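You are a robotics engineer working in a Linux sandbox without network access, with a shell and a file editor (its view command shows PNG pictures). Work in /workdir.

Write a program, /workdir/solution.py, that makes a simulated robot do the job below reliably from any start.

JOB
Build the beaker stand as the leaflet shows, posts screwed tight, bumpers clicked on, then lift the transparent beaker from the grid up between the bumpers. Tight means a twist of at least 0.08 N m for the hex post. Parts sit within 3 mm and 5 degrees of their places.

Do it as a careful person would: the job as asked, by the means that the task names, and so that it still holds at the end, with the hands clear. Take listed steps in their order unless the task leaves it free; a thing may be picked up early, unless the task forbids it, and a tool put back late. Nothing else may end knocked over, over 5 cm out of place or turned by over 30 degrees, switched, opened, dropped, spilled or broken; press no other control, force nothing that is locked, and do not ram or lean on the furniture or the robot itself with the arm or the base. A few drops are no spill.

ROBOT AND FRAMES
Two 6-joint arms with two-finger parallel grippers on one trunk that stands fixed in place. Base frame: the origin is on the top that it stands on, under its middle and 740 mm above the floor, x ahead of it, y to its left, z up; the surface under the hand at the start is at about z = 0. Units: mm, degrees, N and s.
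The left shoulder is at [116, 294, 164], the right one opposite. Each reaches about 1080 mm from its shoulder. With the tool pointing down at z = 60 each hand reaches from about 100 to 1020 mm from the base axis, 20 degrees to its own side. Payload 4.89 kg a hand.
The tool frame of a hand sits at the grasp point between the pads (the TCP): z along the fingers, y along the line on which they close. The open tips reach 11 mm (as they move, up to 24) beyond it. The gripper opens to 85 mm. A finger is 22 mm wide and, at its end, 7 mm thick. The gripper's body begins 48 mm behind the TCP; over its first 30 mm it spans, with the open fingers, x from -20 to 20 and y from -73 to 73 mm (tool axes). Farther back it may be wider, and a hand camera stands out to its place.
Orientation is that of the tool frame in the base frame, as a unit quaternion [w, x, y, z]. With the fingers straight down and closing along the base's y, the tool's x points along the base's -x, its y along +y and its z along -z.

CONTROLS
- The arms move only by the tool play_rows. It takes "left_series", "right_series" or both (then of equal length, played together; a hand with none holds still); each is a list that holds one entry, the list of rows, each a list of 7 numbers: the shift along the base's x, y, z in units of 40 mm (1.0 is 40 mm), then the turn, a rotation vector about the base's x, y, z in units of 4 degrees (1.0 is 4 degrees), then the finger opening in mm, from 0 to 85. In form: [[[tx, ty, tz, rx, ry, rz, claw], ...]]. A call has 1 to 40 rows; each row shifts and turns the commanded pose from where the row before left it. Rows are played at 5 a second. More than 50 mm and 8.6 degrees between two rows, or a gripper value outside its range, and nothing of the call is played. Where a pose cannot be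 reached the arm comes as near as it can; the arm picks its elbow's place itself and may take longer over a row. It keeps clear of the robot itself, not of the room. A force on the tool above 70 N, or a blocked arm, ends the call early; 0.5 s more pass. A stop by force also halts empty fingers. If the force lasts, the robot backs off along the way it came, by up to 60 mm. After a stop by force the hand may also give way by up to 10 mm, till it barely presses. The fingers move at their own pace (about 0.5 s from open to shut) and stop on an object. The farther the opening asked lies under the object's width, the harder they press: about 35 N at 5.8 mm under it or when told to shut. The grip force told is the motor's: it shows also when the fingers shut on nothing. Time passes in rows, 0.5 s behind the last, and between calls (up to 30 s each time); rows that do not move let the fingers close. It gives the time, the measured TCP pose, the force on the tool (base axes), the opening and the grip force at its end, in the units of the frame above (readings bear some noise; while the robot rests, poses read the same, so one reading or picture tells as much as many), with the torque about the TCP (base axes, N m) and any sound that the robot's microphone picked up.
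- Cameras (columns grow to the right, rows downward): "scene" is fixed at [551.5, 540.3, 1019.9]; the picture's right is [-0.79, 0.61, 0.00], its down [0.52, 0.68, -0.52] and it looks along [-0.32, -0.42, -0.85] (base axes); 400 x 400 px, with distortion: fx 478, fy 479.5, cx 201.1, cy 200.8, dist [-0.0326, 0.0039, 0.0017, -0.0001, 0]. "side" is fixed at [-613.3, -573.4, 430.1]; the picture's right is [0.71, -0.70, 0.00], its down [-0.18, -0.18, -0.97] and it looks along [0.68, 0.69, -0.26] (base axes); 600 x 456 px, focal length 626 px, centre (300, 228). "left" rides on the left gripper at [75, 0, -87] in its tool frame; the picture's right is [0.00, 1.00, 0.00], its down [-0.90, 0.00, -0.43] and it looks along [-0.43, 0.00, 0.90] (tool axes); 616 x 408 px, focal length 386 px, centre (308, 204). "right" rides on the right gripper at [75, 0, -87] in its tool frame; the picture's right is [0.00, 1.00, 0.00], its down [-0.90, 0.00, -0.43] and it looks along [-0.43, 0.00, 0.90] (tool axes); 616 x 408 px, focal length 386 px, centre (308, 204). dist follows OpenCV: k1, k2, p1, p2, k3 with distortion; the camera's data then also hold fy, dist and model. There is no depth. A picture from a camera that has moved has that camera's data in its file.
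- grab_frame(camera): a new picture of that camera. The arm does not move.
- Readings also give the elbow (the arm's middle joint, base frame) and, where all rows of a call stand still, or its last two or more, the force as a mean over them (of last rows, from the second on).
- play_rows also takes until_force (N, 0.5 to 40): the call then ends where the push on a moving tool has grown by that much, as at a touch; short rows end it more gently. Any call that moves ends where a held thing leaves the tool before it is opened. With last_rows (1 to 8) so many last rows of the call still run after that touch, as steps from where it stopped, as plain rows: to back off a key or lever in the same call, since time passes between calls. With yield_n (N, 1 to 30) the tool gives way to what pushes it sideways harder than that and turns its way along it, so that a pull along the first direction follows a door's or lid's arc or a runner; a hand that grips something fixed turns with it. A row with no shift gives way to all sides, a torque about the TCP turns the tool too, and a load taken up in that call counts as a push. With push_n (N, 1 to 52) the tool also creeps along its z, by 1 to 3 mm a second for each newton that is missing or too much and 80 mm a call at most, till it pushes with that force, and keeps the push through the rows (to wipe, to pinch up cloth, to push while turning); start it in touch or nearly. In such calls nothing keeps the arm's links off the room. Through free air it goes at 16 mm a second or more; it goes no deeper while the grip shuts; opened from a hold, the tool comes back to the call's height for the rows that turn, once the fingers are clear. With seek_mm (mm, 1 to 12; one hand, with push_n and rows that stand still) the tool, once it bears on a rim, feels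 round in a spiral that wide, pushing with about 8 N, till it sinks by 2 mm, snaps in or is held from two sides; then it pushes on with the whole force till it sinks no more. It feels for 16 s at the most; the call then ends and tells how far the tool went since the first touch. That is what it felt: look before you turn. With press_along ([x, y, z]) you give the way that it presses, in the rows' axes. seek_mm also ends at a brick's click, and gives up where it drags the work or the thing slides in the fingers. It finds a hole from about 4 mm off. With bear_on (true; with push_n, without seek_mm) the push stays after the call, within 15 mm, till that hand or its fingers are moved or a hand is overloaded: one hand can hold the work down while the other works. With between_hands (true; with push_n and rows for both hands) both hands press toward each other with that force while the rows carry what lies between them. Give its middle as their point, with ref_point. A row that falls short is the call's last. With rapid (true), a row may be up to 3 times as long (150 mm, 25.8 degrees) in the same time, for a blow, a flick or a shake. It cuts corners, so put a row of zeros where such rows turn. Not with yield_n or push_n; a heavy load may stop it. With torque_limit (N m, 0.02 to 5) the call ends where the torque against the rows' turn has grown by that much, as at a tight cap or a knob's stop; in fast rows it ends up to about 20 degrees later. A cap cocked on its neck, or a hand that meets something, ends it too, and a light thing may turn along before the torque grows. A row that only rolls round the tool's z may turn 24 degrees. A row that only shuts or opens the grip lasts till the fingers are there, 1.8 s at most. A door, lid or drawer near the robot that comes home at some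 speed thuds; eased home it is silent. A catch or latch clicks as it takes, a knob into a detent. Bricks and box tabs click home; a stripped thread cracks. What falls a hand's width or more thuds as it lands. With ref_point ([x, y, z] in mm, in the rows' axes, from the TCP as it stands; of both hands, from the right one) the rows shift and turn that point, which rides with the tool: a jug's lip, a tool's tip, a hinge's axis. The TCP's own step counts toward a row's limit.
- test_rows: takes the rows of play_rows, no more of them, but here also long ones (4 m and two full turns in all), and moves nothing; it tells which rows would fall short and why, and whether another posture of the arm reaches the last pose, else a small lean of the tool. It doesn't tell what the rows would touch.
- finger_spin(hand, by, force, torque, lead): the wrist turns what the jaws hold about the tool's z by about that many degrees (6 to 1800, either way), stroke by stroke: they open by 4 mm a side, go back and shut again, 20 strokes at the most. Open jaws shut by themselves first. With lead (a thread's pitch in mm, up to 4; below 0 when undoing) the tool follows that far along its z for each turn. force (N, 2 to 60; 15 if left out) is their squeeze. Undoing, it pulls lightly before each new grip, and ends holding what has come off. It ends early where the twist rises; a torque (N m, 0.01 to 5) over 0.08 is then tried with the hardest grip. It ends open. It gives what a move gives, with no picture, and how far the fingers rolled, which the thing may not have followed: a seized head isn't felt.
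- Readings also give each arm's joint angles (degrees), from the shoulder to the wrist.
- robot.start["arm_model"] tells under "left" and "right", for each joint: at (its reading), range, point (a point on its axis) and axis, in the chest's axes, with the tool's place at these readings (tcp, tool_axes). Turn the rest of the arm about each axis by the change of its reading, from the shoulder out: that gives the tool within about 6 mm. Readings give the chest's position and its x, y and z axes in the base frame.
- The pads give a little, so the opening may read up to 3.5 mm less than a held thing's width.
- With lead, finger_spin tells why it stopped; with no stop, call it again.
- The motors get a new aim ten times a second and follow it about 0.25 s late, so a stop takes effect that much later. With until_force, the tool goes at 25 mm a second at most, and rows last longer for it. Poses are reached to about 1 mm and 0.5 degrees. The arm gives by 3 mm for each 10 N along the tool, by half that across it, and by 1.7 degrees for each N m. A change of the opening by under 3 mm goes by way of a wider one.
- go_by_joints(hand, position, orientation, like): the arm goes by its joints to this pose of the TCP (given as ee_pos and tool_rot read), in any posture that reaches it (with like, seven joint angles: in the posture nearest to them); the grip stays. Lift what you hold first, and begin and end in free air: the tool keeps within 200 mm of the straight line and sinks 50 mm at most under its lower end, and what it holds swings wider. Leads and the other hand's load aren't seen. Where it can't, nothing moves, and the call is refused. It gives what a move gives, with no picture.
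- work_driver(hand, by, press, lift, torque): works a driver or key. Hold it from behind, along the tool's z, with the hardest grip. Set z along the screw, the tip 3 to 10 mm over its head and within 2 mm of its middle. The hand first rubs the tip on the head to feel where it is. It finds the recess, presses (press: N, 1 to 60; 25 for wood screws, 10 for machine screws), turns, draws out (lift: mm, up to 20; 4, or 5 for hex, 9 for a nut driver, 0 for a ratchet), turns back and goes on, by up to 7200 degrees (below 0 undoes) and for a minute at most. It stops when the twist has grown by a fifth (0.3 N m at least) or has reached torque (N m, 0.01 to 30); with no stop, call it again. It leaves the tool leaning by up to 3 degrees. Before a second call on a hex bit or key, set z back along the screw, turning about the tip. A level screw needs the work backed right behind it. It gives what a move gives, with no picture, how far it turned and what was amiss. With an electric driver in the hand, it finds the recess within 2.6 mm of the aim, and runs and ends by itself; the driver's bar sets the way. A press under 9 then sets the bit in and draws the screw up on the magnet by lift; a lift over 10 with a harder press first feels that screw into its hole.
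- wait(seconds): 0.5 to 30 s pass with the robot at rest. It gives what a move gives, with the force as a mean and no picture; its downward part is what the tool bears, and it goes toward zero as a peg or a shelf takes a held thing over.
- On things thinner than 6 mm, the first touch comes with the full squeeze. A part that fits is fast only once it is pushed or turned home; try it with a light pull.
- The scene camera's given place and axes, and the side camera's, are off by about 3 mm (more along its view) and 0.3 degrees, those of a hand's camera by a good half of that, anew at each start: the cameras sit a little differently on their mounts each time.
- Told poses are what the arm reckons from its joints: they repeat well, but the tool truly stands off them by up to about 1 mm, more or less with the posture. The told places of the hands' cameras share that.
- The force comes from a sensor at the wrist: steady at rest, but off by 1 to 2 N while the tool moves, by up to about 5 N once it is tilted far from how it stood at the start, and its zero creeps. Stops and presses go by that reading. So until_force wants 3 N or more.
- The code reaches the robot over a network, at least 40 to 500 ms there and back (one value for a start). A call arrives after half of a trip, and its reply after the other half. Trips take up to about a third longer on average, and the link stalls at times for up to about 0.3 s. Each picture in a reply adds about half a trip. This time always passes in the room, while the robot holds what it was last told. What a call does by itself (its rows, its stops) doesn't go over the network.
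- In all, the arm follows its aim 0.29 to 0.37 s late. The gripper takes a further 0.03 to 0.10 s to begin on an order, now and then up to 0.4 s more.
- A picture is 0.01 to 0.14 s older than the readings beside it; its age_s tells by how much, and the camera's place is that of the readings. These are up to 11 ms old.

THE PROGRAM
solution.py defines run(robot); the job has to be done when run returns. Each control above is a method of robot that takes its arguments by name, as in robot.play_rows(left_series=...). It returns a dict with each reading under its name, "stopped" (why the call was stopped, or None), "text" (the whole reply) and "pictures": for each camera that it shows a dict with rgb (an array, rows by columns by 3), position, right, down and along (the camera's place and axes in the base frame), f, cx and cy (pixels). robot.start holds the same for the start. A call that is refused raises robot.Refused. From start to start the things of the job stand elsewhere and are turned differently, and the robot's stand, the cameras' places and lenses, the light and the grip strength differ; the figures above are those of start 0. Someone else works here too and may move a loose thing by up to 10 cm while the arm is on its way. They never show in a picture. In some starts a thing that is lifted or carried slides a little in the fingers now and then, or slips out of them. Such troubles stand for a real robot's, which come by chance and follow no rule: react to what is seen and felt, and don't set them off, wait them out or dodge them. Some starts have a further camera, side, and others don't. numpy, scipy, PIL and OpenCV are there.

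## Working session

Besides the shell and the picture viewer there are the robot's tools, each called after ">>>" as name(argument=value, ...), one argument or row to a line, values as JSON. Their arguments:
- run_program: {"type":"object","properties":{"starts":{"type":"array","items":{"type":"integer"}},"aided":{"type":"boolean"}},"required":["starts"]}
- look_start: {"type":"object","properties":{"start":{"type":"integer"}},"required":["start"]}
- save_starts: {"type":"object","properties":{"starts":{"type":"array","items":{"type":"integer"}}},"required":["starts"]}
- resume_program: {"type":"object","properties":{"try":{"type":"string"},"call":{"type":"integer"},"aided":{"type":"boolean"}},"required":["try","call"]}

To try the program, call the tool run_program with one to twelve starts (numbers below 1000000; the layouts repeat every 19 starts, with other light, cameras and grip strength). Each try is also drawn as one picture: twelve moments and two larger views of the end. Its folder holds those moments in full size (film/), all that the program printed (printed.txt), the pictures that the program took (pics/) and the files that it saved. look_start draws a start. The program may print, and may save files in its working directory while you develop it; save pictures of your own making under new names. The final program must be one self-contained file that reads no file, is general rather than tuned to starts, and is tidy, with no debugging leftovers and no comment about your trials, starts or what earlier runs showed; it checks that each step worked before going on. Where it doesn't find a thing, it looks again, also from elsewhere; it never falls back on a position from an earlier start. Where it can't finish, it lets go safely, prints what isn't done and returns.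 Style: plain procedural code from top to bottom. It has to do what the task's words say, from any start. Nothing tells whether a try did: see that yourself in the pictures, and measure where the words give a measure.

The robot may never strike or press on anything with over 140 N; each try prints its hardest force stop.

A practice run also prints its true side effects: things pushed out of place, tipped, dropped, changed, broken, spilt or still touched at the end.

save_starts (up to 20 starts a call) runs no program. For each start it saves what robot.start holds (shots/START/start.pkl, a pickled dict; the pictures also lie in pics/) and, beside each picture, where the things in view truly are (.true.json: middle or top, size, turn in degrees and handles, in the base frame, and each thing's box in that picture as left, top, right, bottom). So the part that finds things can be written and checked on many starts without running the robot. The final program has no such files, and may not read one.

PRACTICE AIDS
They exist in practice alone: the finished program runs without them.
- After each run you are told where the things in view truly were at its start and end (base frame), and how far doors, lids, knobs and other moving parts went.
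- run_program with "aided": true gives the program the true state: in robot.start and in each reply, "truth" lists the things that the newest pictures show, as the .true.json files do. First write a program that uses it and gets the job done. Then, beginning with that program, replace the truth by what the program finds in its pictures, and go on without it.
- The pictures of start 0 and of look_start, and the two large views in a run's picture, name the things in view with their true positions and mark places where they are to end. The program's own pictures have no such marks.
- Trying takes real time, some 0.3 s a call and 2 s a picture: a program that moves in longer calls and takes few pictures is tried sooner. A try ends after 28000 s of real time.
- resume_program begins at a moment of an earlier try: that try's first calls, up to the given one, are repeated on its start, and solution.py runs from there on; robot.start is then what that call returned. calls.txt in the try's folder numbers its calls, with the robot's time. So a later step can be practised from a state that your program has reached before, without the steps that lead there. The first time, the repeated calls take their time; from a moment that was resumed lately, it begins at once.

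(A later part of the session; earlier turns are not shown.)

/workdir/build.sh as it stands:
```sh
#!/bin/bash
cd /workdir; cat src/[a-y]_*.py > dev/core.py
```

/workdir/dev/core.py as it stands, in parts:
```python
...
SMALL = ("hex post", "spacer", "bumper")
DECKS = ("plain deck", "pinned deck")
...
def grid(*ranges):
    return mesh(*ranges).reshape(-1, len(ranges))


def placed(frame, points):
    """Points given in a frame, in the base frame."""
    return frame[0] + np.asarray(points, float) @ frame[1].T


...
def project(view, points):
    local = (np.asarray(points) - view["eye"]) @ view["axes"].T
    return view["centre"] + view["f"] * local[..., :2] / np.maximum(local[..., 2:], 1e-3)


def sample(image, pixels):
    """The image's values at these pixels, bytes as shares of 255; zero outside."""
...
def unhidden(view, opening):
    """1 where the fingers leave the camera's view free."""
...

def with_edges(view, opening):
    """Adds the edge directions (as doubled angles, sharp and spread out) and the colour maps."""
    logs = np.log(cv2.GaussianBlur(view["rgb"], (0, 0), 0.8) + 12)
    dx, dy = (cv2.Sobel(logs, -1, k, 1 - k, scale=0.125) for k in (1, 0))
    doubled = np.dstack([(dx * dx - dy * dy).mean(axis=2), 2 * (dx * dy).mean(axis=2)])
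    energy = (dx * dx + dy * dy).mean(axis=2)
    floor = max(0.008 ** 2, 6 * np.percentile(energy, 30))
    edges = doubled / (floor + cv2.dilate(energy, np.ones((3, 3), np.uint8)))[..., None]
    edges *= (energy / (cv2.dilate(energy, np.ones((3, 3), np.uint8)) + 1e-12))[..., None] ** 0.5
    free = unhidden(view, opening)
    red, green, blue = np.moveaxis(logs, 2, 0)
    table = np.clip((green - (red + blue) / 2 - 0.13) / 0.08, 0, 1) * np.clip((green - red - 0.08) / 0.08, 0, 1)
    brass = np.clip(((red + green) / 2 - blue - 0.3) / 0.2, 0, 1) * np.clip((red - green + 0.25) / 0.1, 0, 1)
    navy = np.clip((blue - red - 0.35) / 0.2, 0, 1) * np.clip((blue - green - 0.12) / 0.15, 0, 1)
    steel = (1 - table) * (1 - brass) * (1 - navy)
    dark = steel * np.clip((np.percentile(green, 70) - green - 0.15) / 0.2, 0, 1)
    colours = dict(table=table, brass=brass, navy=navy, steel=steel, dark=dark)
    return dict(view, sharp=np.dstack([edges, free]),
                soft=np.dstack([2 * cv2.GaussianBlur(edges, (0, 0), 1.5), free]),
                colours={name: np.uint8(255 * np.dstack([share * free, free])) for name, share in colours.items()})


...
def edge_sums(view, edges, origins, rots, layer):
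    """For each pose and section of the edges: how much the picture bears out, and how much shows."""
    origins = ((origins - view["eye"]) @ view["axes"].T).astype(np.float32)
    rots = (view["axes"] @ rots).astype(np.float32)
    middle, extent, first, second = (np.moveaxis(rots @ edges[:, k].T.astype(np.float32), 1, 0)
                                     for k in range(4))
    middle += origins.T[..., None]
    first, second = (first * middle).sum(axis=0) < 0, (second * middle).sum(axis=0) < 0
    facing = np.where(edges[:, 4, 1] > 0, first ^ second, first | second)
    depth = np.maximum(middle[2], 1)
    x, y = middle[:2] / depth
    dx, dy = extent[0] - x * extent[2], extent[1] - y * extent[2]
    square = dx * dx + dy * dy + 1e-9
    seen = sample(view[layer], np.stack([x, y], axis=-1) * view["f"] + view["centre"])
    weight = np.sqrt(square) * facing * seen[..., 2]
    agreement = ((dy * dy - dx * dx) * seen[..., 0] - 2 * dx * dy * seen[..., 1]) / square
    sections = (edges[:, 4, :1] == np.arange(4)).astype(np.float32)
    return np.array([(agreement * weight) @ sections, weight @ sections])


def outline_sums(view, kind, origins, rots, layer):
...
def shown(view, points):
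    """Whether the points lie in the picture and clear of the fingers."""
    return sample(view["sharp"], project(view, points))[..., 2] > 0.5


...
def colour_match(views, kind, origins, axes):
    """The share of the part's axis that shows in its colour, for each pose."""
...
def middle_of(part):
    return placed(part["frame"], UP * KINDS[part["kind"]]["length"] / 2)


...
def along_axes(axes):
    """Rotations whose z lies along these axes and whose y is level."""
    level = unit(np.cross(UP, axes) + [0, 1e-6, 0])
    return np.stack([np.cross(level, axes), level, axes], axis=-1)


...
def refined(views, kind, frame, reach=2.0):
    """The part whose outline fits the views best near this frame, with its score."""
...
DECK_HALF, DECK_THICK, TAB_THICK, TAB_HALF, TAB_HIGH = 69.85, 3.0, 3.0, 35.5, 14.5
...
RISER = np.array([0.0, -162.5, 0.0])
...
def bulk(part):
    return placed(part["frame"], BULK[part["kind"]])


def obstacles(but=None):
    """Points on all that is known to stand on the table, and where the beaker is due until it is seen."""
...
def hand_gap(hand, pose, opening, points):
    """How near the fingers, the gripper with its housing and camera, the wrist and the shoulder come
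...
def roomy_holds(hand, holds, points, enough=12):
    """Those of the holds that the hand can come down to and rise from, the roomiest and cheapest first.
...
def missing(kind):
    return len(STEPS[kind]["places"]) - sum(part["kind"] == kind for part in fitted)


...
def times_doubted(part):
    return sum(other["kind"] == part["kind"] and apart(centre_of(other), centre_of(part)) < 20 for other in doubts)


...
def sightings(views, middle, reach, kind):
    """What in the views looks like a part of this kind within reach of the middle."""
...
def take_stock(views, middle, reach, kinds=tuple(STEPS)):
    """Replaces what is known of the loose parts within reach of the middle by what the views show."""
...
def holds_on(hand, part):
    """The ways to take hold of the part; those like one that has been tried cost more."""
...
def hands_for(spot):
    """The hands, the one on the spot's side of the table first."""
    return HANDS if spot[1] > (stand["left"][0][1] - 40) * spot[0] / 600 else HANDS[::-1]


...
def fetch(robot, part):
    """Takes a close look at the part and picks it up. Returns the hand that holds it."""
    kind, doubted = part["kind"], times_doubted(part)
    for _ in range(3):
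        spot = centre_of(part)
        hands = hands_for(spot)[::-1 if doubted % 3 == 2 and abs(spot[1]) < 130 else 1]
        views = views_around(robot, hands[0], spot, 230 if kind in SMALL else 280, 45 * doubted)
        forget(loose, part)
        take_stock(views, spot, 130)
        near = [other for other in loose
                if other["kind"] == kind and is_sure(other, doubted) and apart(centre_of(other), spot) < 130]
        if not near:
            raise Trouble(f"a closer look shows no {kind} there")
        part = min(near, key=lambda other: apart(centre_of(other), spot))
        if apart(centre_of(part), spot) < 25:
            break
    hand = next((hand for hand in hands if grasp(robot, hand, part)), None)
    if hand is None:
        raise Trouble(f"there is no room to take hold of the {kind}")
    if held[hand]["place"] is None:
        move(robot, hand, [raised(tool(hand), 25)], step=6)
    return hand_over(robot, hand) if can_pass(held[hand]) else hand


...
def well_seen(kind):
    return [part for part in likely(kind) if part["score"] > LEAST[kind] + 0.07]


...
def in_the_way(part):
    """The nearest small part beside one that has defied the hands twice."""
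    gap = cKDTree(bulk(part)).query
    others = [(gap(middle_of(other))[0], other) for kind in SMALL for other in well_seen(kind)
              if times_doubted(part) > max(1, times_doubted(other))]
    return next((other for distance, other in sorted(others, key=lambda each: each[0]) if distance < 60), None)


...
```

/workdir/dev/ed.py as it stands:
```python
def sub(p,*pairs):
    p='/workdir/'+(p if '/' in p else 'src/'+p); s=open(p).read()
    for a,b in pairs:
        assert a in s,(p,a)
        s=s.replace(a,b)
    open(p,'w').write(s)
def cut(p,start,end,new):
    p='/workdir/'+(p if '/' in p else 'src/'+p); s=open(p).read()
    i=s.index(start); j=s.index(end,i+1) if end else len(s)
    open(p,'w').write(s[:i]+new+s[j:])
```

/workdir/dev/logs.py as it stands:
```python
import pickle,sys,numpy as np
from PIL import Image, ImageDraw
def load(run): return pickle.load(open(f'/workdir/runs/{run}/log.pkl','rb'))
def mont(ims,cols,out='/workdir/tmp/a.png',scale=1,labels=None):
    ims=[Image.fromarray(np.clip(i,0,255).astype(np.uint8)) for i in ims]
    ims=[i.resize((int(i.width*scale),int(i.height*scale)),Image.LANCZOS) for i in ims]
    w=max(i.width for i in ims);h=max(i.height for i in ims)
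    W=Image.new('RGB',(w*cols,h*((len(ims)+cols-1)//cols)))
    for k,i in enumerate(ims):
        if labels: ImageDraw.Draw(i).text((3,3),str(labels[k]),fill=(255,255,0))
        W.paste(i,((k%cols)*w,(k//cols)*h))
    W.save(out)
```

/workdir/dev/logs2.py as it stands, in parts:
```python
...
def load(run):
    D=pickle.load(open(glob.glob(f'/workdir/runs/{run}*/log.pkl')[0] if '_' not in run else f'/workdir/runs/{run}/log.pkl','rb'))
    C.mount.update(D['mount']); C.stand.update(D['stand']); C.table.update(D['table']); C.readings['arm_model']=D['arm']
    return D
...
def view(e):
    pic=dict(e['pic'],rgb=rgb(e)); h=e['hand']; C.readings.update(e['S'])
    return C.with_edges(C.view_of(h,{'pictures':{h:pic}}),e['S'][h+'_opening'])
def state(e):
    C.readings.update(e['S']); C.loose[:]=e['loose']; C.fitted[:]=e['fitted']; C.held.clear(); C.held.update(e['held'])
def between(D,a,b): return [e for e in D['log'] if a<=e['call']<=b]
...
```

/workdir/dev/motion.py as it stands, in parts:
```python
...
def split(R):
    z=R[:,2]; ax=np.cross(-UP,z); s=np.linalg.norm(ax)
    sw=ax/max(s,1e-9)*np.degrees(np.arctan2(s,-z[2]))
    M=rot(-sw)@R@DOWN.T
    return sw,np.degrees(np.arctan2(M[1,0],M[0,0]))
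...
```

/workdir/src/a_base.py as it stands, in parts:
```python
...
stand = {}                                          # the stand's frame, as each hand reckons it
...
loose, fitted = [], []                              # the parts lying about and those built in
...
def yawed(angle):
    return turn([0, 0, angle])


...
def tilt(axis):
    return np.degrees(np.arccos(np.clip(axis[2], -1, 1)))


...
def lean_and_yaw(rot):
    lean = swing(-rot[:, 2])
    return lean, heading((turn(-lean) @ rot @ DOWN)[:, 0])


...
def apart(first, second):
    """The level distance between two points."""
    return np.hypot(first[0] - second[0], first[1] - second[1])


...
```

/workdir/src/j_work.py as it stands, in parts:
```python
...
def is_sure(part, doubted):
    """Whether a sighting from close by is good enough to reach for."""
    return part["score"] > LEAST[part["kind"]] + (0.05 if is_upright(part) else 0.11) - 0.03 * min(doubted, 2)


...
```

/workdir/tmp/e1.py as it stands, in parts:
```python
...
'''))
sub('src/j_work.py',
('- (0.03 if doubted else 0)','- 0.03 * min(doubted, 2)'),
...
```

>>> run_program(
  starts=[49,36,59,20,12,47],
  aided=true,
)

```text
start 49: the program ran to its end; ended at 589 s after 362 calls; force stops 0; side effects: none; picture: runs/031_start49/film.png
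truly, at the start (base frame, mm): brass spacer middle [494.0, -13.0, 35.0], turned -84.0 degrees; brass spacer middle [539.0, 68.0, 35.0], turned -77.0 degrees; brass spacer middle [106.0, 201.0, 35.0], turned 1.0 degrees; brass spacer middle [479.0, 50.0, 35.0], turned -131.0 degrees; plain deck middle [404.0, 338.0, 25.0], turned -64.0 degrees; pinned deck middle [435.0, -371.0, 20.0], turned -107.0 degrees; small transparent beaker middle [353.0, -173.0, 72.0], turned 35.0 degrees; hex post middle [286.0, 145.0, 44.0], turned -90.0 degrees; hex post middle [341.0, 145.0, 44.0], turned -90.0 degrees; hex post middle [396.0, 145.0, 44.0], turned -90.0 degrees; hex post middle [451.0, 145.0, 44.0], turned -90.0 degrees; guide bumper middle [190.0, 26.0, 11.0], turned -79.0 degrees; guide bumper middle [238.0, 26.0, 11.0], turned -115.0 degrees; guide bumper middle [211.0, -84.0, 11.0], turned 94.0 degrees; guide bumper middle [254.0, -187.0, 11.0], turned -81.0 degrees; parts bin middle [648.0, 460.0, 63.0], turned -86.0 degrees
truly, at the end (base frame, mm): brass spacer middle [494.0, -13.0, 35.0], turned -84.0 degrees; brass spacer middle [539.0, 68.0, 35.0], turned -77.0 degrees; brass spacer middle [106.0, 201.0, 35.0], turned 1.0 degrees; brass spacer middle [479.0, 50.0, 35.0], turned -131.0 degrees; plain deck middle [404.0, 338.0, 25.0], turned -64.0 degrees; pinned deck middle [435.0, -371.0, 20.0], turned -107.0 degrees; small transparent beaker middle [331.0, -535.0, 41.0], turned -65.0 degrees; hex post middle [286.0, 145.0, 44.0], turned -90.0 degrees; hex post middle [341.0, 145.0, 44.0], turned -90.0 degrees; hex post middle [396.0, 145.0, 44.0], turned -90.0 degrees; hex post middle [451.0, 145.0, 44.0], turned -90.0 degrees; guide bumper middle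 [190.0, 26.0, 11.0], turned -79.0 degrees; guide bumper middle [238.0, 26.0, 11.0], turned -115.0 degrees; guide bumper middle [211.0, -84.0, 11.0], turned 94.0 degrees; guide bumper middle [254.0, -187.0, 11.0], turned -81.0 degrees; parts bin middle [648.0, 460.0, 63.0], turned -86.0 degrees
[356] loosen 3.8 16.8 8.2 [0.13, 0.01, -0.01]
[357] BEAKER loose right [ 316.6 -514.5  251.9] lean [ 0.  -0.2] yaw -60 o 16.8 tq [0.13, 0.01, -0.01] F [-0.2, -0.4, -1.9] [([340.0, -556.0, 236.0], 0, -61.0, [195.0, 278.0])]
[358]    [] r [316.7, -514.5, 252.0] F [-0.3, -0.6, -0.7] o 16.4 ['heard: thud']
[358] loosen 4.4 16.4 0.1 [0.1, -0.04, -0.02]
[359] BEAKER loose right [ 316.7 -514.5  252. ] lean [ 0.  -0.2] yaw -60 o 16.4 tq [0.1, -0.04, -0.02] F [-0.3, -0.6, -0.7] [([331.0, -535.0, 41.0], 0, -65.0, [0.0, 82.0])]
Trouble the beaker slipped out of the fingers
[360]   recover
[362] BEAKER recovered right [ 316.5 -514.4  322.3] lean [ 0.  -0.2] yaw -60 o 0.0 tq [0.13, -0.06, -0.02] F [-0.4, -0.9, -0.8] [([331.0, -535.0, 41.0], 0, -65.0, [0.0, 82.0])]
cpu 55 pictures 94 calls 362 rss 420

start 36: the program ran to its end; ended at 563 s after 362 calls; force stops 0; side effects: spilled 4 ml or g; something was spilt; picture: runs/031_start36/film.png
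truly, at the start (base frame, mm): brass spacer middle [323.0, 181.0, 41.0], turned 163.0 degrees; brass spacer middle [478.0, -27.0, 35.0], turned 161.0 degrees; brass spacer middle [193.0, 249.0, 35.0], turned 113.0 degrees; brass spacer middle [152.0, 28.0, 35.0], turned -146.0 degrees; plain deck middle [390.0, 405.0, 20.0], turned -139.0 degrees; pinned deck middle [353.0, -403.0, 19.0], turned -9.0 degrees; small transparent beaker middle [356.0, -171.0, 72.0], turned 37.0 degrees; hex post middle [285.0, 145.0, 44.0], turned -90.0 degrees; hex post middle [340.0, 145.0, 44.0], turned -90.0 degrees; hex post middle [395.0, 145.0, 44.0], turned -90.0 degrees; hex post middle [450.0, 145.0, 44.0], turned -90.0 degrees; guide bumper middle [255.0, 60.0, 11.0], turned -18.0 degrees; guide bumper middle [238.0, -26.0, 11.0], turned -78.0 degrees; guide bumper middle [239.0, -175.0, 11.0], turned 13.0 degrees; guide bumper middle [246.0, -74.0, 11.0], turned -84.0 degrees; leaflet middle [664.0, -37.0, 133.0], turned -87.0 degrees
truly, at the end (base frame, mm): brass spacer middle [323.0, 181.0, 41.0], turned 163.0 degrees; brass spacer middle [478.0, -27.0, 35.0], turned 161.0 degrees; brass spacer middle [193.0, 249.0, 35.0], turned 113.0 degrees; brass spacer middle [152.0, 28.0, 35.0], turned -146.0 degrees; plain deck middle [390.0, 405.0, 20.0], turned -139.0 degrees; pinned deck middle [353.0, -403.0, 19.0], turned -9.0 degrees; small transparent beaker middle [563.0, -361.0, 41.0], turned -2.0 degrees; hex post middle [285.0, 145.0, 44.0], turned -90.0 degrees; hex post middle [340.0, 145.0, 44.0], turned -90.0 degrees; hex post middle [395.0, 145.0, 44.0], turned -90.0 degrees; hex post middle [450.0, 145.0, 44.0], turned -90.0 degrees; guide bumper middle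 [255.0, 60.0, 11.0], turned -18.0 degrees; guide bumper middle [238.0, -26.0, 11.0], turned -78.0 degrees; guide bumper middle [239.0, -175.0, 11.0], turned 13.0 degrees; guide bumper middle [246.0, -74.0, 11.0], turned -84.0 degrees; tape measure middle [688.0, -420.0, 33.0], turned -65.0 degrees
 278.0])]
[356] loosen 3.8 17.2 7.7 [0.11, 0.02, 0.03]
[357] BEAKER loose right [ 540.4 -358.9  251.8] lean [-0.5  0.1] yaw -0 o 17.2 tq [0.11, 0.02, 0.03] F [-0.4, -0.7, -1.1] [([587.0, -360.0, 237.0], 1, -1.0, [195.0, 278.0])]
[358]    [] r [540.5, -358.9, 251.8] F [-0.3, -0.7, 0.0] o 16.4 ['heard: thud']
[358] loosen 4.4 16.4 0.0 [0.11, -0.03, 0.02]
[359] BEAKER loose right [ 540.5 -358.9  251.8] lean [-0.5  0.1] yaw -0 o 16.4 tq [0.11, -0.03, 0.02] F [-0.3, -0.7, 0.0] [([563.0, -361.0, 41.0], 0, -2.0, [0.0, 82.0])]
Trouble the beaker slipped out of the fingers
[360]   recover
[362] BEAKER recovered right [ 540.2 -358.7  321.5] lean [-0.5  0.1] yaw -0 o 0.0 tq [0.09, -0.05, -0.01] F [-0.4, -0.6, -0.2] [([563.0, -361.0, 41.0], 0, -2.0, [0.0, 82.0])]
cpu 59 pictures 94 calls 362 rss 422

start 59: the program ran to its end; ended at 546 s after 360 calls; force stops 0; side effects: spilled 77 ml or g; something was spilt; picture: runs/031_start59/film.png
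truly, at the start (base frame, mm): brass spacer middle [121.0, 52.0, 35.0], turned 115.0 degrees; brass spacer middle [113.0, 93.0, 35.0], turned 34.0 degrees; brass spacer middle [140.0, -83.0, 35.0], turned -152.0 degrees; brass spacer middle [430.0, 23.0, 35.0], turned 0.0 degrees; plain deck middle [285.0, 377.0, 23.0], turned 114.0 degrees; pinned deck middle [392.0, -356.0, 20.0], turned -170.0 degrees; small transparent beaker middle [306.0, -175.0, 72.0], turned 34.0 degrees; hex post middle [236.0, 145.0, 44.0], turned -90.0 degrees; hex post middle [310.0, 182.0, 44.0], turned -88.0 degrees; hex post middle [346.0, 145.0, 44.0], turned -90.0 degrees; hex post middle [391.0, 131.0, 44.0], turned -77.0 degrees; guide bumper middle [167.0, 49.0, 11.0], turned -95.0 degrees; guide bumper middle [296.0, 93.0, 11.0], turned -89.0 degrees; guide bumper middle [190.0, -87.0, 11.0], turned 74.0 degrees; guide bumper middle [131.0, -173.0, 11.0], turned 5.0 degrees; tape measure middle [638.0, -420.0, 33.0], turned -65.0 degrees
truly, at the end (base frame, mm): brass spacer middle [121.0, 52.0, 35.0], turned 115.0 degrees; brass spacer middle [113.0, 93.0, 35.0], turned 34.0 degrees; brass spacer middle [140.0, -83.0, 35.0], turned -152.0 degrees; brass spacer middle [430.0, 23.0, 35.0], turned 0.0 degrees; plain deck middle [285.0, 377.0, 23.0], turned 114.0 degrees; pinned deck middle [392.0, -356.0, 20.0], turned -170.0 degrees; small transparent beaker middle [196.0, -392.0, 41.0], turned 145.0 degrees; hex post middle [236.0, 145.0, 44.0], turned -90.0 degrees; hex post middle [310.0, 182.0, 44.0], turned -88.0 degrees; hex post middle [346.0, 145.0, 44.0], turned -90.0 degrees; hex post middle [391.0, 131.0, 44.0], turned -77.0 degrees; guide bumper middle [167.0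, 49.0, 11.0], turned -95.0 degrees; guide bumper middle [296.0, 93.0, 11.0], turned -89.0 degrees; guide bumper middle [190.0, -87.0, 11.0], turned 74.0 degrees; guide bumper middle [131.0, -173.0, 11.0], turned 5.0 degrees; parts bin middle [598.0, 460.0, 63.0], turned -86.0 degrees
[0.11, 0.17, 0.01] F [0.7, -0.6, -1.9] [([439.0, -543.0, 237.0], 0, -29.0, [196.0, 279.0])]
[354] loosen 3.2 17.2 7.1 [0.1, 0.2, 0.01]
[355] BEAKER loose right [ 398.  -519.4  252.2] lean [-0.2 -0.2] yaw -30 o 17.2 tq [0.1, 0.2, 0.01] F [0.9, -0.5, -2.1] [([440.0, -543.0, 237.0], 0, -29.0, [196.0, 279.0])]
[356] loosen 3.8 16.0 0.0 [0.06, 0.09, 0.0]
[357] BEAKER loose right [ 398.1 -519.5  252. ] lean [-0.1 -0.1] yaw -29 o 16.0 tq [0.06, 0.09, 0.0] F [0.8, -0.4, -1.0] [([196.0, -392.0, 41.0], 180, 145.0, [0.0, 82.0])]
Trouble the beaker slipped out of the fingers
[358]   recover
[360] BEAKER recovered right [ 397.8 -519.9  321.8] lean [-0.2 -0.2] yaw -30 o 0.0 tq [0.09, 0.02, 0.03] F [0.1, -0.5, -1.2] [([196.0, -392.0, 41.0], 180, 145.0, [0.0, 82.0])]
cpu 58 pictures 93 calls 360 rss 442

start 20: the program ran to its end; ended at 721 s after 408 calls; force stops 0; side effects: spilled 80 ml or g; something was spilt; picture: runs/031_start20/film.png
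truly, at the start (base frame, mm): brass spacer middle [517.0, 90.0, 35.0], turned 50.0 degrees; brass spacer middle [148.0, -14.0, 35.0], turned -139.0 degrees; brass spacer middle [468.0, -22.0, 35.0], turned -93.0 degrees; brass spacer middle [475.0, 289.0, 35.0], turned -51.0 degrees; plain deck middle [266.0, 229.0, 20.0], turned 121.0 degrees; pinned deck middle [374.0, -462.0, 24.0], turned -148.0 degrees; small transparent beaker middle [353.0, -273.0, 72.0], turned 35.0 degrees; hex post middle [286.0, 45.0, 44.0], turned -90.0 degrees; hex post middle [341.0, 45.0, 44.0], turned -90.0 degrees; hex post middle [342.0, -16.0, 22.0], turned 3.0 degrees; hex post middle [451.0, 45.0, 44.0], turned -90.0 degrees; guide bumper middle [203.0, -77.0, 11.0], turned -98.0 degrees; guide bumper middle [261.0, -20.0, 11.0], turned -90.0 degrees; guide bumper middle [257.0, -193.0, 11.0], turned 165.0 degrees; guide bumper middle [206.0, -123.0, 11.0], turned -66.0 degrees; leaflet middle [665.0, -129.0, 133.0], turned -86.0 degrees
truly, at the end (base frame, mm): brass spacer middle [517.0, 90.0, 35.0], turned 50.0 degrees; brass spacer middle [148.0, -14.0, 35.0], turned -139.0 degrees; brass spacer middle [468.0, -22.0, 35.0], turned -93.0 degrees; brass spacer middle [475.0, 289.0, 35.0], turned -51.0 degrees; plain deck middle [266.0, 229.0, 20.0], turned 121.0 degrees; pinned deck middle [373.0, -465.0, 24.0], turned -142.0 degrees; small transparent beaker middle [485.0, -301.0, 34.0], turned -124.0 degrees; hex post middle [286.0, 45.0, 44.0], turned -90.0 degrees; hex post middle [341.0, 45.0, 44.0], turned -90.0 degrees; hex post middle [342.0, -16.0, 22.0], turned 3.0 degrees; hex post middle [451.0, 45.0, 44.0], turned -90.0 degrees; guide bumper middle [203.0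, -77.0, 11.0], turned -98.0 degrees; guide bumper middle [261.0, -20.0, 11.0], turned -90.0 degrees; guide bumper middle [257.0, -193.0, 11.0], turned 165.0 degrees; guide bumper middle [206.0, -123.0, 11.0], turned -66.0 degrees; tape measure middle [688.0, -520.0, 33.0], turned -65.0 degrees
0.0] F [-0.1, 0.0, -0.5] [([607.0, -463.0, 236.0], 0, -30.0, [194.0, 277.0])]
[402] loosen 3.8 17.2 6.9 [-0.02, 0.03, 0.01]
[403] BEAKER loose right [ 566.5 -439.5  250.8] lean [-0.1 -0.1] yaw -30 o 17.2 tq [-0.02, 0.03, 0.01] F [-0.3, 0.4, -0.7] [([607.0, -463.0, 236.0], 0, -30.0, [194.0, 277.0])]
[404] loosen 4.4 16.8 0.0 [0.02, -0.07, 0.0]
[405] BEAKER loose right [ 566.6 -439.5  250.8] lean [-0.1 -0.1] yaw -30 o 16.8 tq [0.02, -0.07, 0.0] F [-0.6, -0.1, 0.3] [([485.0, -301.0, 34.0], 96, -124.0, [-28.0, 97.0])]
Trouble the beaker slipped out of the fingers
[406]   recover
[408] BEAKER recovered right [ 566.6 -439.4  321. ] lean [-0.1 -0.1] yaw -30 o 0.0 tq [-0.07, -0.04, 0.0] F [-0.3, 0.5, -0.4] [([485.0, -301.0, 34.0], 96, -124.0, [-28.0, 97.0])]
cpu 59 pictures 109 calls 408 rss 415

start 12: the program ran to its end; ended at 611 s after 408 calls; force stops 0; side effects: spilled 80 ml or g; something was spilt; picture: runs/031_start12/film.png
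truly, at the start (base frame, mm): brass spacer middle [315.0, 200.0, 41.0], turned 35.0 degrees; brass spacer middle [248.0, 43.0, 35.0], turned -167.0 degrees; brass spacer middle [511.0, 222.0, 35.0], turned -141.0 degrees; brass spacer middle [564.0, 205.0, 35.0], turned -130.0 degrees; plain deck middle [287.0, 350.0, 22.0], turned -22.0 degrees; pinned deck middle [318.0, -404.0, 19.0], turned 72.0 degrees; small transparent beaker middle [353.0, -173.0, 72.0], turned 35.0 degrees; hex post middle [286.0, 145.0, 44.0], turned -90.0 degrees; hex post middle [341.0, 145.0, 44.0], turned -90.0 degrees; hex post middle [396.0, 145.0, 44.0], turned -90.0 degrees; hex post middle [451.0, 145.0, 44.0], turned -90.0 degrees; guide bumper middle [129.0, 15.0, 11.0], turned -50.0 degrees; guide bumper middle [173.0, -12.0, 11.0], turned -78.0 degrees; guide bumper middle [276.0, 2.0, 11.0], turned -19.0 degrees; guide bumper middle [211.0, -138.0, 11.0], turned 53.0 degrees; leaflet middle [652.0, -77.0, 133.0], turned -95.0 degrees
truly, at the end (base frame, mm): brass spacer middle [315.0, 200.0, 41.0], turned 35.0 degrees; brass spacer middle [248.0, 43.0, 35.0], turned -167.0 degrees; brass spacer middle [511.0, 222.0, 35.0], turned -141.0 degrees; brass spacer middle [564.0, 205.0, 35.0], turned -130.0 degrees; plain deck middle [287.0, 350.0, 22.0], turned -22.0 degrees; pinned deck middle [312.0, -405.0, 19.0], turned 73.0 degrees; small transparent beaker middle [490.0, -477.0, 28.0], turned -135.0 degrees; hex post middle [286.0, 145.0, 44.0], turned -90.0 degrees; hex post middle [341.0, 145.0, 44.0], turned -90.0 degrees; hex post middle [396.0, 145.0, 44.0], turned -90.0 degrees; hex post middle [451.0, 145.0, 44.0], turned -90.0 degrees; guide bumper middle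 [129.0, 15.0, 11.0], turned -50.0 degrees; guide bumper middle [173.0, -12.0, 11.0], turned -78.0 degrees; guide bumper middle [276.0, 2.0, 11.0], turned -19.0 degrees; guide bumper middle [211.0, -138.0, 11.0], turned 53.0 degrees; tape measure middle [688.0, -420.0, 33.0], turned -65.0 degrees
, -0.01] F [0.1, -0.2, -0.8] [([547.0, -392.0, 237.0], 0, -1.0, [196.0, 278.0])]
[402] loosen 3.8 17.2 7.4 [0.01, 0.08, -0.01]
[403] BEAKER loose right [ 499.3 -390.8  251.6] lean [ 0.1 -0. ] yaw -1 o 17.2 tq [0.01, 0.08, -0.01] F [-0.1, -0.1, -0.8] [([547.0, -392.0, 237.0], 0, -1.0, [196.0, 278.0])]
[404] loosen 4.4 17.2 0.0 [0.06, -0.04, 0.0]
[405] BEAKER loose right [ 500.1 -390.7  251.6] lean [-0.  -0.1] yaw -1 o 17.2 tq [0.06, -0.04, 0.0] F [-0.4, -0.5, 0.9] [([490.0, -477.0, 28.0], 84, -135.0, [-33.0, 89.0])]
Trouble the beaker slipped out of the fingers
[406]   recover
[408] BEAKER recovered right [ 499.5 -390.5  322. ] lean [-0.  -0.1] yaw -1 o 0.0 tq [0.06, -0.02, 0.0] F [-0.2, -0.4, -0.2] [([490.0, -477.0, 28.0], 84, -135.0, [-33.0, 89.0])]
cpu 61 pictures 109 calls 408 rss 429

start 47: the program ran to its end; ended at 562 s after 358 calls; force stops 0; side effects: spilled 77 ml or g; something was spilt; picture: runs/031_start47/film.png
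truly, at the start (base frame, mm): brass spacer middle [454.0, 185.0, 35.0], turned 140.0 degrees; brass spacer middle [58.0, -67.0, 35.0], turned -78.0 degrees; brass spacer middle [404.0, -26.0, 35.0], turned 103.0 degrees; brass spacer middle [411.0, 96.0, 35.0], turned 172.0 degrees; plain deck middle [199.0, 212.0, 24.0], turned -17.0 degrees; pinned deck middle [343.0, -453.0, 20.0], turned 89.0 degrees; small transparent beaker middle [253.0, -273.0, 72.0], turned 35.0 degrees; hex post middle [186.0, 45.0, 44.0], turned -90.0 degrees; hex post middle [235.0, 75.0, 44.0], turned 107.0 degrees; hex post middle [296.0, 45.0, 44.0], turned -90.0 degrees; hex post middle [366.0, 89.0, 44.0], turned 48.0 degrees; guide bumper middle [160.0, -43.0, 11.0], turned -99.0 degrees; guide bumper middle [135.0, -110.0, 11.0], turned 171.0 degrees; guide bumper middle [154.0, -185.0, 11.0], turned -102.0 degrees; guide bumper middle [99.0, -220.0, 11.0], turned -90.0 degrees; leaflet middle [550.0, -91.0, 133.0], turned -94.0 degrees
truly, at the end (base frame, mm): brass spacer middle [454.0, 185.0, 35.0], turned 140.0 degrees; brass spacer middle [58.0, -67.0, 35.0], turned -78.0 degrees; brass spacer middle [404.0, -26.0, 35.0], turned 103.0 degrees; brass spacer middle [411.0, 96.0, 35.0], turned 172.0 degrees; plain deck middle [199.0, 212.0, 24.0], turned -17.0 degrees; pinned deck middle [342.0, -454.0, 20.0], turned 89.0 degrees; small transparent beaker middle [417.0, -328.0, 41.0], turned 160.0 degrees; hex post middle [186.0, 45.0, 44.0], turned -90.0 degrees; hex post middle [235.0, 75.0, 44.0], turned 107.0 degrees; hex post middle [296.0, 45.0, 44.0], turned -90.0 degrees; hex post middle [366.0, 89.0, 44.0], turned 48.0 degrees; guide bumper middle [160.0,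 -43.0, 11.0], turned -99.0 degrees; guide bumper middle [135.0, -110.0, 11.0], turned 171.0 degrees; guide bumper middle [154.0, -185.0, 11.0], turned -102.0 degrees; guide bumper middle [99.0, -220.0, 11.0], turned -90.0 degrees; tape measure middle [588.0, -520.0, 33.0], turned -65.0 degrees
 278.0])]
[352] loosen 3.8 16.8 6.6 [-0.03, 0.06, 0.01]
[353] BEAKER loose right [ 499.1 -408.1  251.9] lean [0.2 0.1] yaw -0 o 16.8 tq [-0.03, 0.06, 0.01] F [-0.1, 0.2, -1.2] [([548.0, -407.0, 236.0], 0, 0.0, [195.0, 278.0])]
[354]    [] r [499.1, -408.1, 251.9] F [-0.1, 0.3, -0.2] o 15.7 ['heard: thud']
[354] loosen 4.4 15.7 0.1 [-0.05, -0.02, 0.02]
[355] BEAKER loose right [ 499.1 -408.1  251.9] lean [0.2 0.1] yaw -0 o 15.7 tq [-0.05, -0.02, 0.02] F [-0.1, 0.3, -0.2] [([417.0, -328.0, 41.0], 180, 160.0, [0.0, 82.0])]
Trouble the beaker slipped out of the fingers
[356]   recover
[358] BEAKER recovered right [ 499.3 -408.3  322.2] lean [0.2 0.1] yaw -0 o 0.0 tq [-0.08, -0.02, 0.0] F [-0.1, 0.6, -0.6] [([417.0, -328.0, 41.0], 180, 160.0, [0.0, 82.0])]
cpu 55 pictures 92 calls 358 rss 397
```

```bash
cd /workdir; python3 - <<'E'
import re,glob
for f in sorted(glob.glob('runs/031*/printed.txt')):
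    print(f)
    for l in open(f):
        m=re.search(r'^\[(\d+)\] BEAKER (\w+) ?\d? right \[([^\]]*)\].* o ([\d.]+) .*\[\(\[(.*)\], (\d+), (\S+), \[(\S+), (\S+)\]',l)
        if m and m[2]!='loose':
            z=float(m[3].split()[2]); d=z-float(m[8])
            if m[2] in('carried','touch','lifted') and abs(d-55.5)<2.5 and int(m[6])<3: print('.',end='')
            elif m[2] in('set','rolled') and int(m[6])<2 and abs(float(m[8]))<2: print(',',end='')
            else: print('\n ',m[1],m[2],'tcp',m[3],'o',m[4],'c',m[5],'tilt',m[6],'depth %.0f'%d)
        elif 'Trouble' in l or 'While' in l: print('\n ',l[:150].strip())
    print()
E
```

```text
runs/031_start12/printed.txt
...,,...,,...,,...,,...,,...,,...,,.
  Trouble the beaker slipped out of the fingers

  408 recovered tcp  499.5 -390.5  322.  o 0.0 c 490.0, -477.0, 28.0 tilt 84 depth 355

runs/031_start20/printed.txt
...,,...,,...,,...,,...,,...,,...,,.
  Trouble the beaker slipped out of the fingers

  408 recovered tcp  566.6 -439.4  321.  o 0.0 c 485.0, -301.0, 34.0 tilt 96 depth 349

runs/031_start36/printed.txt
...,,...,,...,,...,,...,,...,,.
  Trouble the beaker slipped out of the fingers

  362 recovered tcp  540.2 -358.7  321.5 o 0.0 c 563.0, -361.0, 41.0 tilt 0 depth 322

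runs/031_start47/printed.txt
...,,...,,.
  209 carried tcp  500.3 -407.4  252.  o 17.1 c 548.0, -407.0, 236.0 tilt 1 depth 58
.,,...,,...,,...,,.
  Trouble the beaker slipped out of the fingers

  358 recovered tcp  499.3 -408.3  322.2 o 0.0 c 417.0, -328.0, 41.0 tilt 180 depth 322

runs/031_start49/printed.txt
...,,...,,...,,...,,...,,...,,.
  Trouble the beaker slipped out of the fingers

  362 recovered tcp  316.5 -514.4  322.3 o 0.0 c 331.0, -535.0, 41.0 tilt 0 depth 322

runs/031_start59/printed.txt
...,,...,,...,,...,,...,,...,,.
  Trouble the beaker slipped out of the fingers

  360 recovered tcp  397.8 -519.9  321.8 o 0.0 c 196.0, -392.0, 41.0 tilt 180 depth 322
```

```bash
cd /workdir/dev; cat > occl.py <<'E'
from logs2 import *
import time
D=load('030_start51')
tgt=np.array([346,-87,22.])
for a,b,mid,reach in ((394,406,np.array([419.7,-50,20.]),200),(407,465,C.stand['left'][0],620),(550,607,C.stand['left'][0],620)):
    E=between(D,a,b); state(E[-1]); V=[view(e) for e in E]
    best=max((C.refined(V,'spacer',(tgt-34.5*ax,C.along_axes(ax))) for ax in [C.yawed(y)[:,0] for y in (76,-104)]),key=lambda p:p['score'])
    print(a,'near truth',C.middle_of(best),best['frame'][1][:,2].round(2),round(best['score'],2),'colour',C.colour_match(V,'spacer',best['frame'][0][None],best['frame'][1][None,:,2]))
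    t=time.time(); F=C.sightings(V,mid,reach,'spacer')
    print('  ',round(time.time()-t,1),[(C.middle_of(p).round(),round(C.tilt(p['frame'][1][:,2])),round(float(p['score']),2)) for p in F[:7]])
    if a==394: part=best; st=E[-1]
state(st); C.loose.append(part)
for hand in C.HANDS:
    H=C.roomy_holds(hand,C.holds_on(hand,part),C.obstacles(but=part),999)
    print(hand,len(H),[(h['cost'],h['pose'][0].round(),np.round(C.lean_and_yaw(h['pose'][1])[0][:2]),round(C.lean_and_yaw(h['pose'][1])[1]),round(C.hand_gap(hand,h['pose'],h['opening'],C.obstacles(but=part)),1)) for h in H[:4]])
E
python3 occl.py
```

```text
394 near truth [345.8 -87.   22.1] [0.2 1.  0. ] 0.18 colour [0.6]
   0.3 [(array([346., -87.,  22.]), 88, 0.18)]
407 near truth [345.6 -86.4  20.3] [ 0.2  1.  -0. ] 0.18 colour [0.7]
   3.6 [(array([73., 46., 36.]), 0, 0.43), (array([574., 181.,  34.]), 0, 0.39), (array([479., 250.,  36.]), 0, 0.38), (array([-40., 106.,  89.]), 81, 0.23), (array([-74., 138.,  30.]), 85, 0.19), (array([346., -86.,  20.]), 91, 0.19), (array([525., 423.,  91.]), 91, 0.16)]
550 near truth [345.1 -86.6  26.2] [0.2 1.  0.2] 0.18 colour [0.8]
   3.3 [(array([317., -50., 110.]), 0, 0.37), (array([419., -50., 110.]), 0, 0.36), (array([418.,  51., 112.]), 0, 0.35), (array([610., 394.,  14.]), 107, 0.23), (array([345., -87.,  26.]), 78, 0.18), (array([570., 405.,  13.]), 71, 0.18), (array([534., 514.,  43.]), 0, 0.17)]
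left 0 []
right 0 []
```

```bash
cd /workdir/dev; cat > occl2.py <<'E'
from logs2 import *
D=load('030_start51')
tgt=np.array([346,-87,22.]); ax=C.yawed(76)[:,0]
E=between(D,394,465); state(E[2]); V=[view(e) for e in E]
fr=(tgt-34.5*ax,C.along_axes(ax))
for e,v in zip(E,V):
    if C.shown(v,tgt):
        s=C.outline_sums(v,'spacer',fr[0][None],fr[1][None],'sharp')[:,0]
        p=C.refined([v,v],'spacer',fr,0.5)
        print(e['call'],v['eye'].round(),(s[0]/(s[1]+1e-6)).round(2).tolist(),s[1].round(),round(float(p['score']),2))
part=dict(kind='spacer',frame=fr,score=0.4); C.loose.append(part)
C.loose[:]=[p for p in C.loose if p['kind']!='beaker']
for hand in C.HANDS:
    H=C.roomy_holds(hand,C.holds_on(hand,part),C.obstacles(but=part),999)
    print(hand,len(H),[(h['cost'],h['pose'][0].round(),np.round(C.lean_and_yaw(h['pose'][1])[0][:2]),round(C.lean_and_yaw(h['pose'][1])[1]),round(C.hand_gap(hand,h['pose'],h['opening'],C.obstacles(but=part)),1)) for h in H[:3]])
E
python3 occl2.py
```

```text
400 [ 451. -175.  345.] [0.4399999976158142, 0.23000000417232513, 0.25, 0.05000000074505806] [122.  37.  19.  23.] 0.27
403 [292. -47. 345.] [0.38999998569488525, 0.5299999713897705, -0.009999999776482582, 0.05999999865889549] [122.  19.  18.  24.] 0.21
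406 [455.  73. 345.] [0.12999999523162842, 0.3700000047683716, 0.05999999865889549, 0.05999999865889549] [105.  23.  43.  28.] 0.08
410 [ 140. -173.  393.] [0.5099999904632568, 0.36000001430511475, 0.10000000149011612, 0.11999999731779099] [116.  40.  21.  23.] 0.29
414 [ 301. -172.  391.] [0.47999998927116394, 0.4099999964237213, 0.25999999046325684, 0.10000000149011612] [117.  37.  20.  23.] 0.29
418 [ 462. -172.  393.] [0.3799999952316284, 0.2800000011920929, 0.27000001072883606, 0.07000000029802322] [119.  41.  21.  24.] 0.29
422 [ 463. -342.  393.] [0.18000000715255737, 0.07000000029802322, 0.14000000059604645, -0.03999999910593033] [94. 48.  9.  5.] 0.16
449 [302. 166. 391.] [0.07000000029802322, 0.0, -0.05999999865889549, 0.03999999910593033] [126.   0.  46.  31.] 0.0
461 [302. -23. 390.] [0.3499999940395355, 0.4000000059604645, 0.009999999776482582, -0.029999999329447746] [123.  19.  36.  28.] 0.23
left 48 [(np.float64(0.0), array([ 341., -108.,   41.]), array([ 0., -0.]), -104, np.float64(5.5)), (np.float64(0.0), array([ 341., -108.,   41.]), array([ 0., -0.]), 76, np.float64(5.5)), (np.float64(3.0), array([ 341., -108.,   41.]), array([ 0., -0.]), -104, np.float64(5.7))]
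right 48 [(np.float64(0.0), array([ 341., -108.,   41.]), array([ 0., -0.]), 76, np.float64(5.5)), (np.float64(0.0), array([ 341., -108.,   41.]), array([ 0., -0.]), -104, np.float64(5.5)), (np.float64(3.0), array([ 341., -108.,   41.]), array([ 0., -0.]), 76, np.float64(5.7))]
```

```bash
cd /workdir && cp dev/core.py tmp/core_before.py && python3 - <<'E'
import sys; sys.path.insert(0,'dev')
from ed import *
sub('src/d_outline.py',
('''def with_edges(view, opening):''','''def hiding_heights(view):
    """For each pixel, the height under which a deck on the stand hides what lies there."""
    heights = np.full(view["rgb"].shape[:2], -50, np.float32)
    for deck in (part["frame"] for part in fitted if part["kind"] in DECKS):
        corners = placed(deck, DECK_HALF * grid((-1, 1), (-1, 1), (0,)))
        if view["eye"][2] > deck[0][2] and ((corners - view["eye"]) @ view["axes"][2]).min() > 20:
            outline = cv2.convexHull(np.round(project(view, corners)).astype(np.int32))
            cv2.fillConvexPoly(heights, outline, float(deck[0][2] - 12))
    return heights


def with_edges(view, opening):'''),
('''    free = unhidden(view, opening)
''','''    free, hiding = unhidden(view, opening), hiding_heights(view)
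'''),
('''sharp=np.dstack([edges, free]),''','''sharp=np.dstack([edges, free, hiding]),'''),
('''(0, 0), 1.5), free]),''','''(0, 0), 1.5), free, hiding]),'''),
('''    weight = np.sqrt(square) * facing * seen[..., 2]
''','''    heights = np.tensordot(view["axes"][:, 2].astype(np.float32), middle, 1) + float(view["eye"][2])
    weight = np.sqrt(square) * (facing & (heights > seen[..., 3])) * seen[..., 2]
'''),
('''    """Whether the points lie in the picture and clear of the fingers."""
    return sample(view["sharp"], project(view, points))[..., 2] > 0.5
''','''    """Whether the points lie in the picture, hidden neither by the fingers nor by a deck."""
    seen = sample(view["sharp"], project(view, points))
    return (seen[..., 2] > 0.5) & (np.asarray(points)[..., 2] > seen[..., 3])
'''))
sub('src/j_work.py',
('''        hands = hands_for(spot)[::-1 if doubted % 3 == 2 and abs(spot[1]) < 130 else 1]
''','''        hands = hands_for(placed(stand["left"], RISER) if kind == "beaker" else spot)
        hands = hands[::-1 if doubted % 3 == 2 and abs(spot[1]) < 130 else 1]
'''),
('''    """The nearest small part beside one that has defied the hands twice."""
    gap = cKDTree(bulk(part)).query
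    others = [(gap(middle_of(other))[0], other) for kind in SMALL for other in well_seen(kind)
              if times_doubted(part) > max(1, times_doubted(other))]
    return next((other for distance, other in sorted(others, key=lambda each: each[0]) if distance < 60), None)
''','''    """The nearest small part, or the beaker, beside a part that has defied the hands twice."""
    gap = cKDTree(bulk(part)).query
    others = [(gap(bulk(other))[0].min(), other) for kind in SMALL + ("beaker",) for other in well_seen(kind)
              if times_doubted(part) > max(1, times_doubted(other))]
    return next((other for distance, other in sorted(others, key=lambda each: each[0]) if distance < 50), None)
'''))
E
./build.sh; cd dev; python3 occl.py
```

```text
394 near truth [346.9 -87.   25.3] [0.3 0.9 0.1] 0.3 colour [0.6]
   0.3 [(array([347., -87.,  25.]), 82, 0.3), (array([345., -92.,   9.]), 97, 0.21)]
407 near truth [346.  -86.9  22.6] [0.2 1.  0. ] 0.23 colour [0.7]
   3.4 [(array([73., 46., 36.]), 0, 0.43), (array([574., 181.,  34.]), 0, 0.39), (array([479., 250.,  36.]), 0, 0.38), (array([-40., 106.,  89.]), 81, 0.23), (array([346., -87.,  23.]), 89, 0.23), (array([-74., 138.,  30.]), 85, 0.19), (array([525., 423.,  91.]), 91, 0.16)]
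550 near truth [345.5 -87.   21.9] [ 0.2  1.  -0.2] 0.24 colour [0.8]
   3.1 [(array([317., -50., 110.]), 0, 0.37), (array([419., -50., 110.]), 0, 0.36), (array([418.,  51., 112.]), 0, 0.35), (array([346., -86.,  24.]), 86, 0.33), (array([610., 394.,  14.]), 107, 0.23), (array([570., 405.,  13.]), 71, 0.18), (array([534., 514.,  43.]), 0, 0.17)]
left 0 []
right 0 []
```

```bash
cd /workdir && python3 - <<'E'
import sys; sys.path.insert(0,'dev')
from ed import *
sub('src/j_work.py',
('''              if times_doubted(part) > max(1, times_doubted(other))]''','''              if times_doubted(part) > max(1, times_doubted(other)) and is_sure(part, 2)]'''))
E
./build.sh; cd dev; cat > evalocc.py <<'E'
import sys,importlib.util
sys.path.insert(0,'/workdir/dev')
if sys.argv[1]=='old':
    sp=importlib.util.spec_from_file_location('core','/workdir/tmp/core_before.py'); m=importlib.util.module_from_spec(sp); sys.modules['core']=m; sp.loader.exec_module(m)
from logs2 import *
N={'spacer':'brass spacer','bumper':'guide bumper','hex post':'hex post'}
tp=[];fp=[];ver=[]
for run in sys.argv[2:]:
    D=load(run); L=D['log']; k=0
    while k<len(L)-2:
        G=L[k:k+3]
        if all(e['stack'][-1:]==['views_around'] and e['stack']==G[0]['stack'] for e in G) and G[2]['call']-G[0]['call']<12:
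            k+=3
            if not any(p['kind'] in C.DECKS for p in G[0]['fitted']): continue
            A=sum(np.eye(3)-np.outer(e['pic']['along'],e['pic']['along']) for e in G); b=sum((np.eye(3)-np.outer(e['pic']['along'],e['pic']['along']))@np.array(e['pic']['position']) for e in G)
            mid=np.array([*np.linalg.lstsq(A[:2,:2],b[:2],rcond=None)[0],20])
            if C.apart(mid,C.stand['left'][0])>170: continue
            state(G[0]); C.loose[:]=[p for p in C.loose if p['kind'] not in C.SMALL]
            if not any(C.missing(x) for x in C.SMALL): continue
            V=[view(e) for e in G]; C.take_stock(V,mid,200,('spacer','bumper'))
            T=[t for e in G for t in e['truth'] or []]
            for p in C.loose:
                if p['kind'] in C.SMALL:
                    d=min([np.linalg.norm(C.middle_of(p)-t['centre']) for t in T if t['name']==N[p['kind']]]+[99])
                    (tp if d<8 else fp).append((run[:3]+run[9:],G[0]['call'],p['kind'][:2],C.middle_of(p).round().astype(int).tolist(),round(C.tilt(p['frame'][1][:,2])),round(float(p['score']),2)))
        else: k+=1
print(sys.argv[1],'tp',len(tp),np.percentile([t[-1] for t in tp],[0,5,25,50]).round(2).tolist(),'fp',len(fp))
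print(sorted(fp,key=lambda t:-t[-1])[:10])
print('lying',[t for t in tp if t[-2]>20][:14])
E
R="029_start47 029_start59 029_start31 029_start36 030_start55 030_start51 030_start49 030_start39"
(timeout 500 python3 evalocc.py old $R > ../tmp/o.txt 2>&1 &) ; timeout 500 python3 evalocc.py new $R; sleep 3; cat ../tmp/o.txt
```

```text
new tp 170 [0.29, 0.34, 0.43, 0.52] fp 0
[]
lying [('02959', 484, 'sp', [214, -10, 18], 112, 0.35), ('02959', 498, 'sp', [217, -9, 15], 105, 0.42), ('02959', 498, 'bu', [133, -175, 4], 180, 0.39), ('02959', 636, 'bu', [131, -175, 7], 180, 0.42), ('02931', 502, 'sp', [442, 88, 20], 75, 0.31), ('02931', 633, 'sp', [442, 87, 20], 75, 0.38), ('02936', 737, 'bu', [237, -74, 8], 86, 0.53), ('02936', 838, 'bu', [237, -75, 10], 90, 0.51), ('03051', 400, 'sp', [347, -87, 25], 82, 0.3)]
old tp 165 [0.26, 0.33, 0.43, 0.52] fp 1
[('03049', 510, 'sp', [386, -31, 51], 0, 0.23)]
lying [('02959', 484, 'sp', [214, -10, 18], 113, 0.29), ('02959', 498, 'sp', [217, -9, 15], 105, 0.42), ('02959', 498, 'bu', [133, -175, 4], 180, 0.39), ('02959', 636, 'bu', [131, -175, 7], 180, 0.42), ('02931', 502, 'sp', [442, 87, 20], 74, 0.26), ('02931', 633, 'sp', [442, 87, 20], 76, 0.38), ('02936', 737, 'bu', [237, -74, 8], 86, 0.53), ('02936', 838, 'bu', [237, -75, 10], 90, 0.51)]
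```

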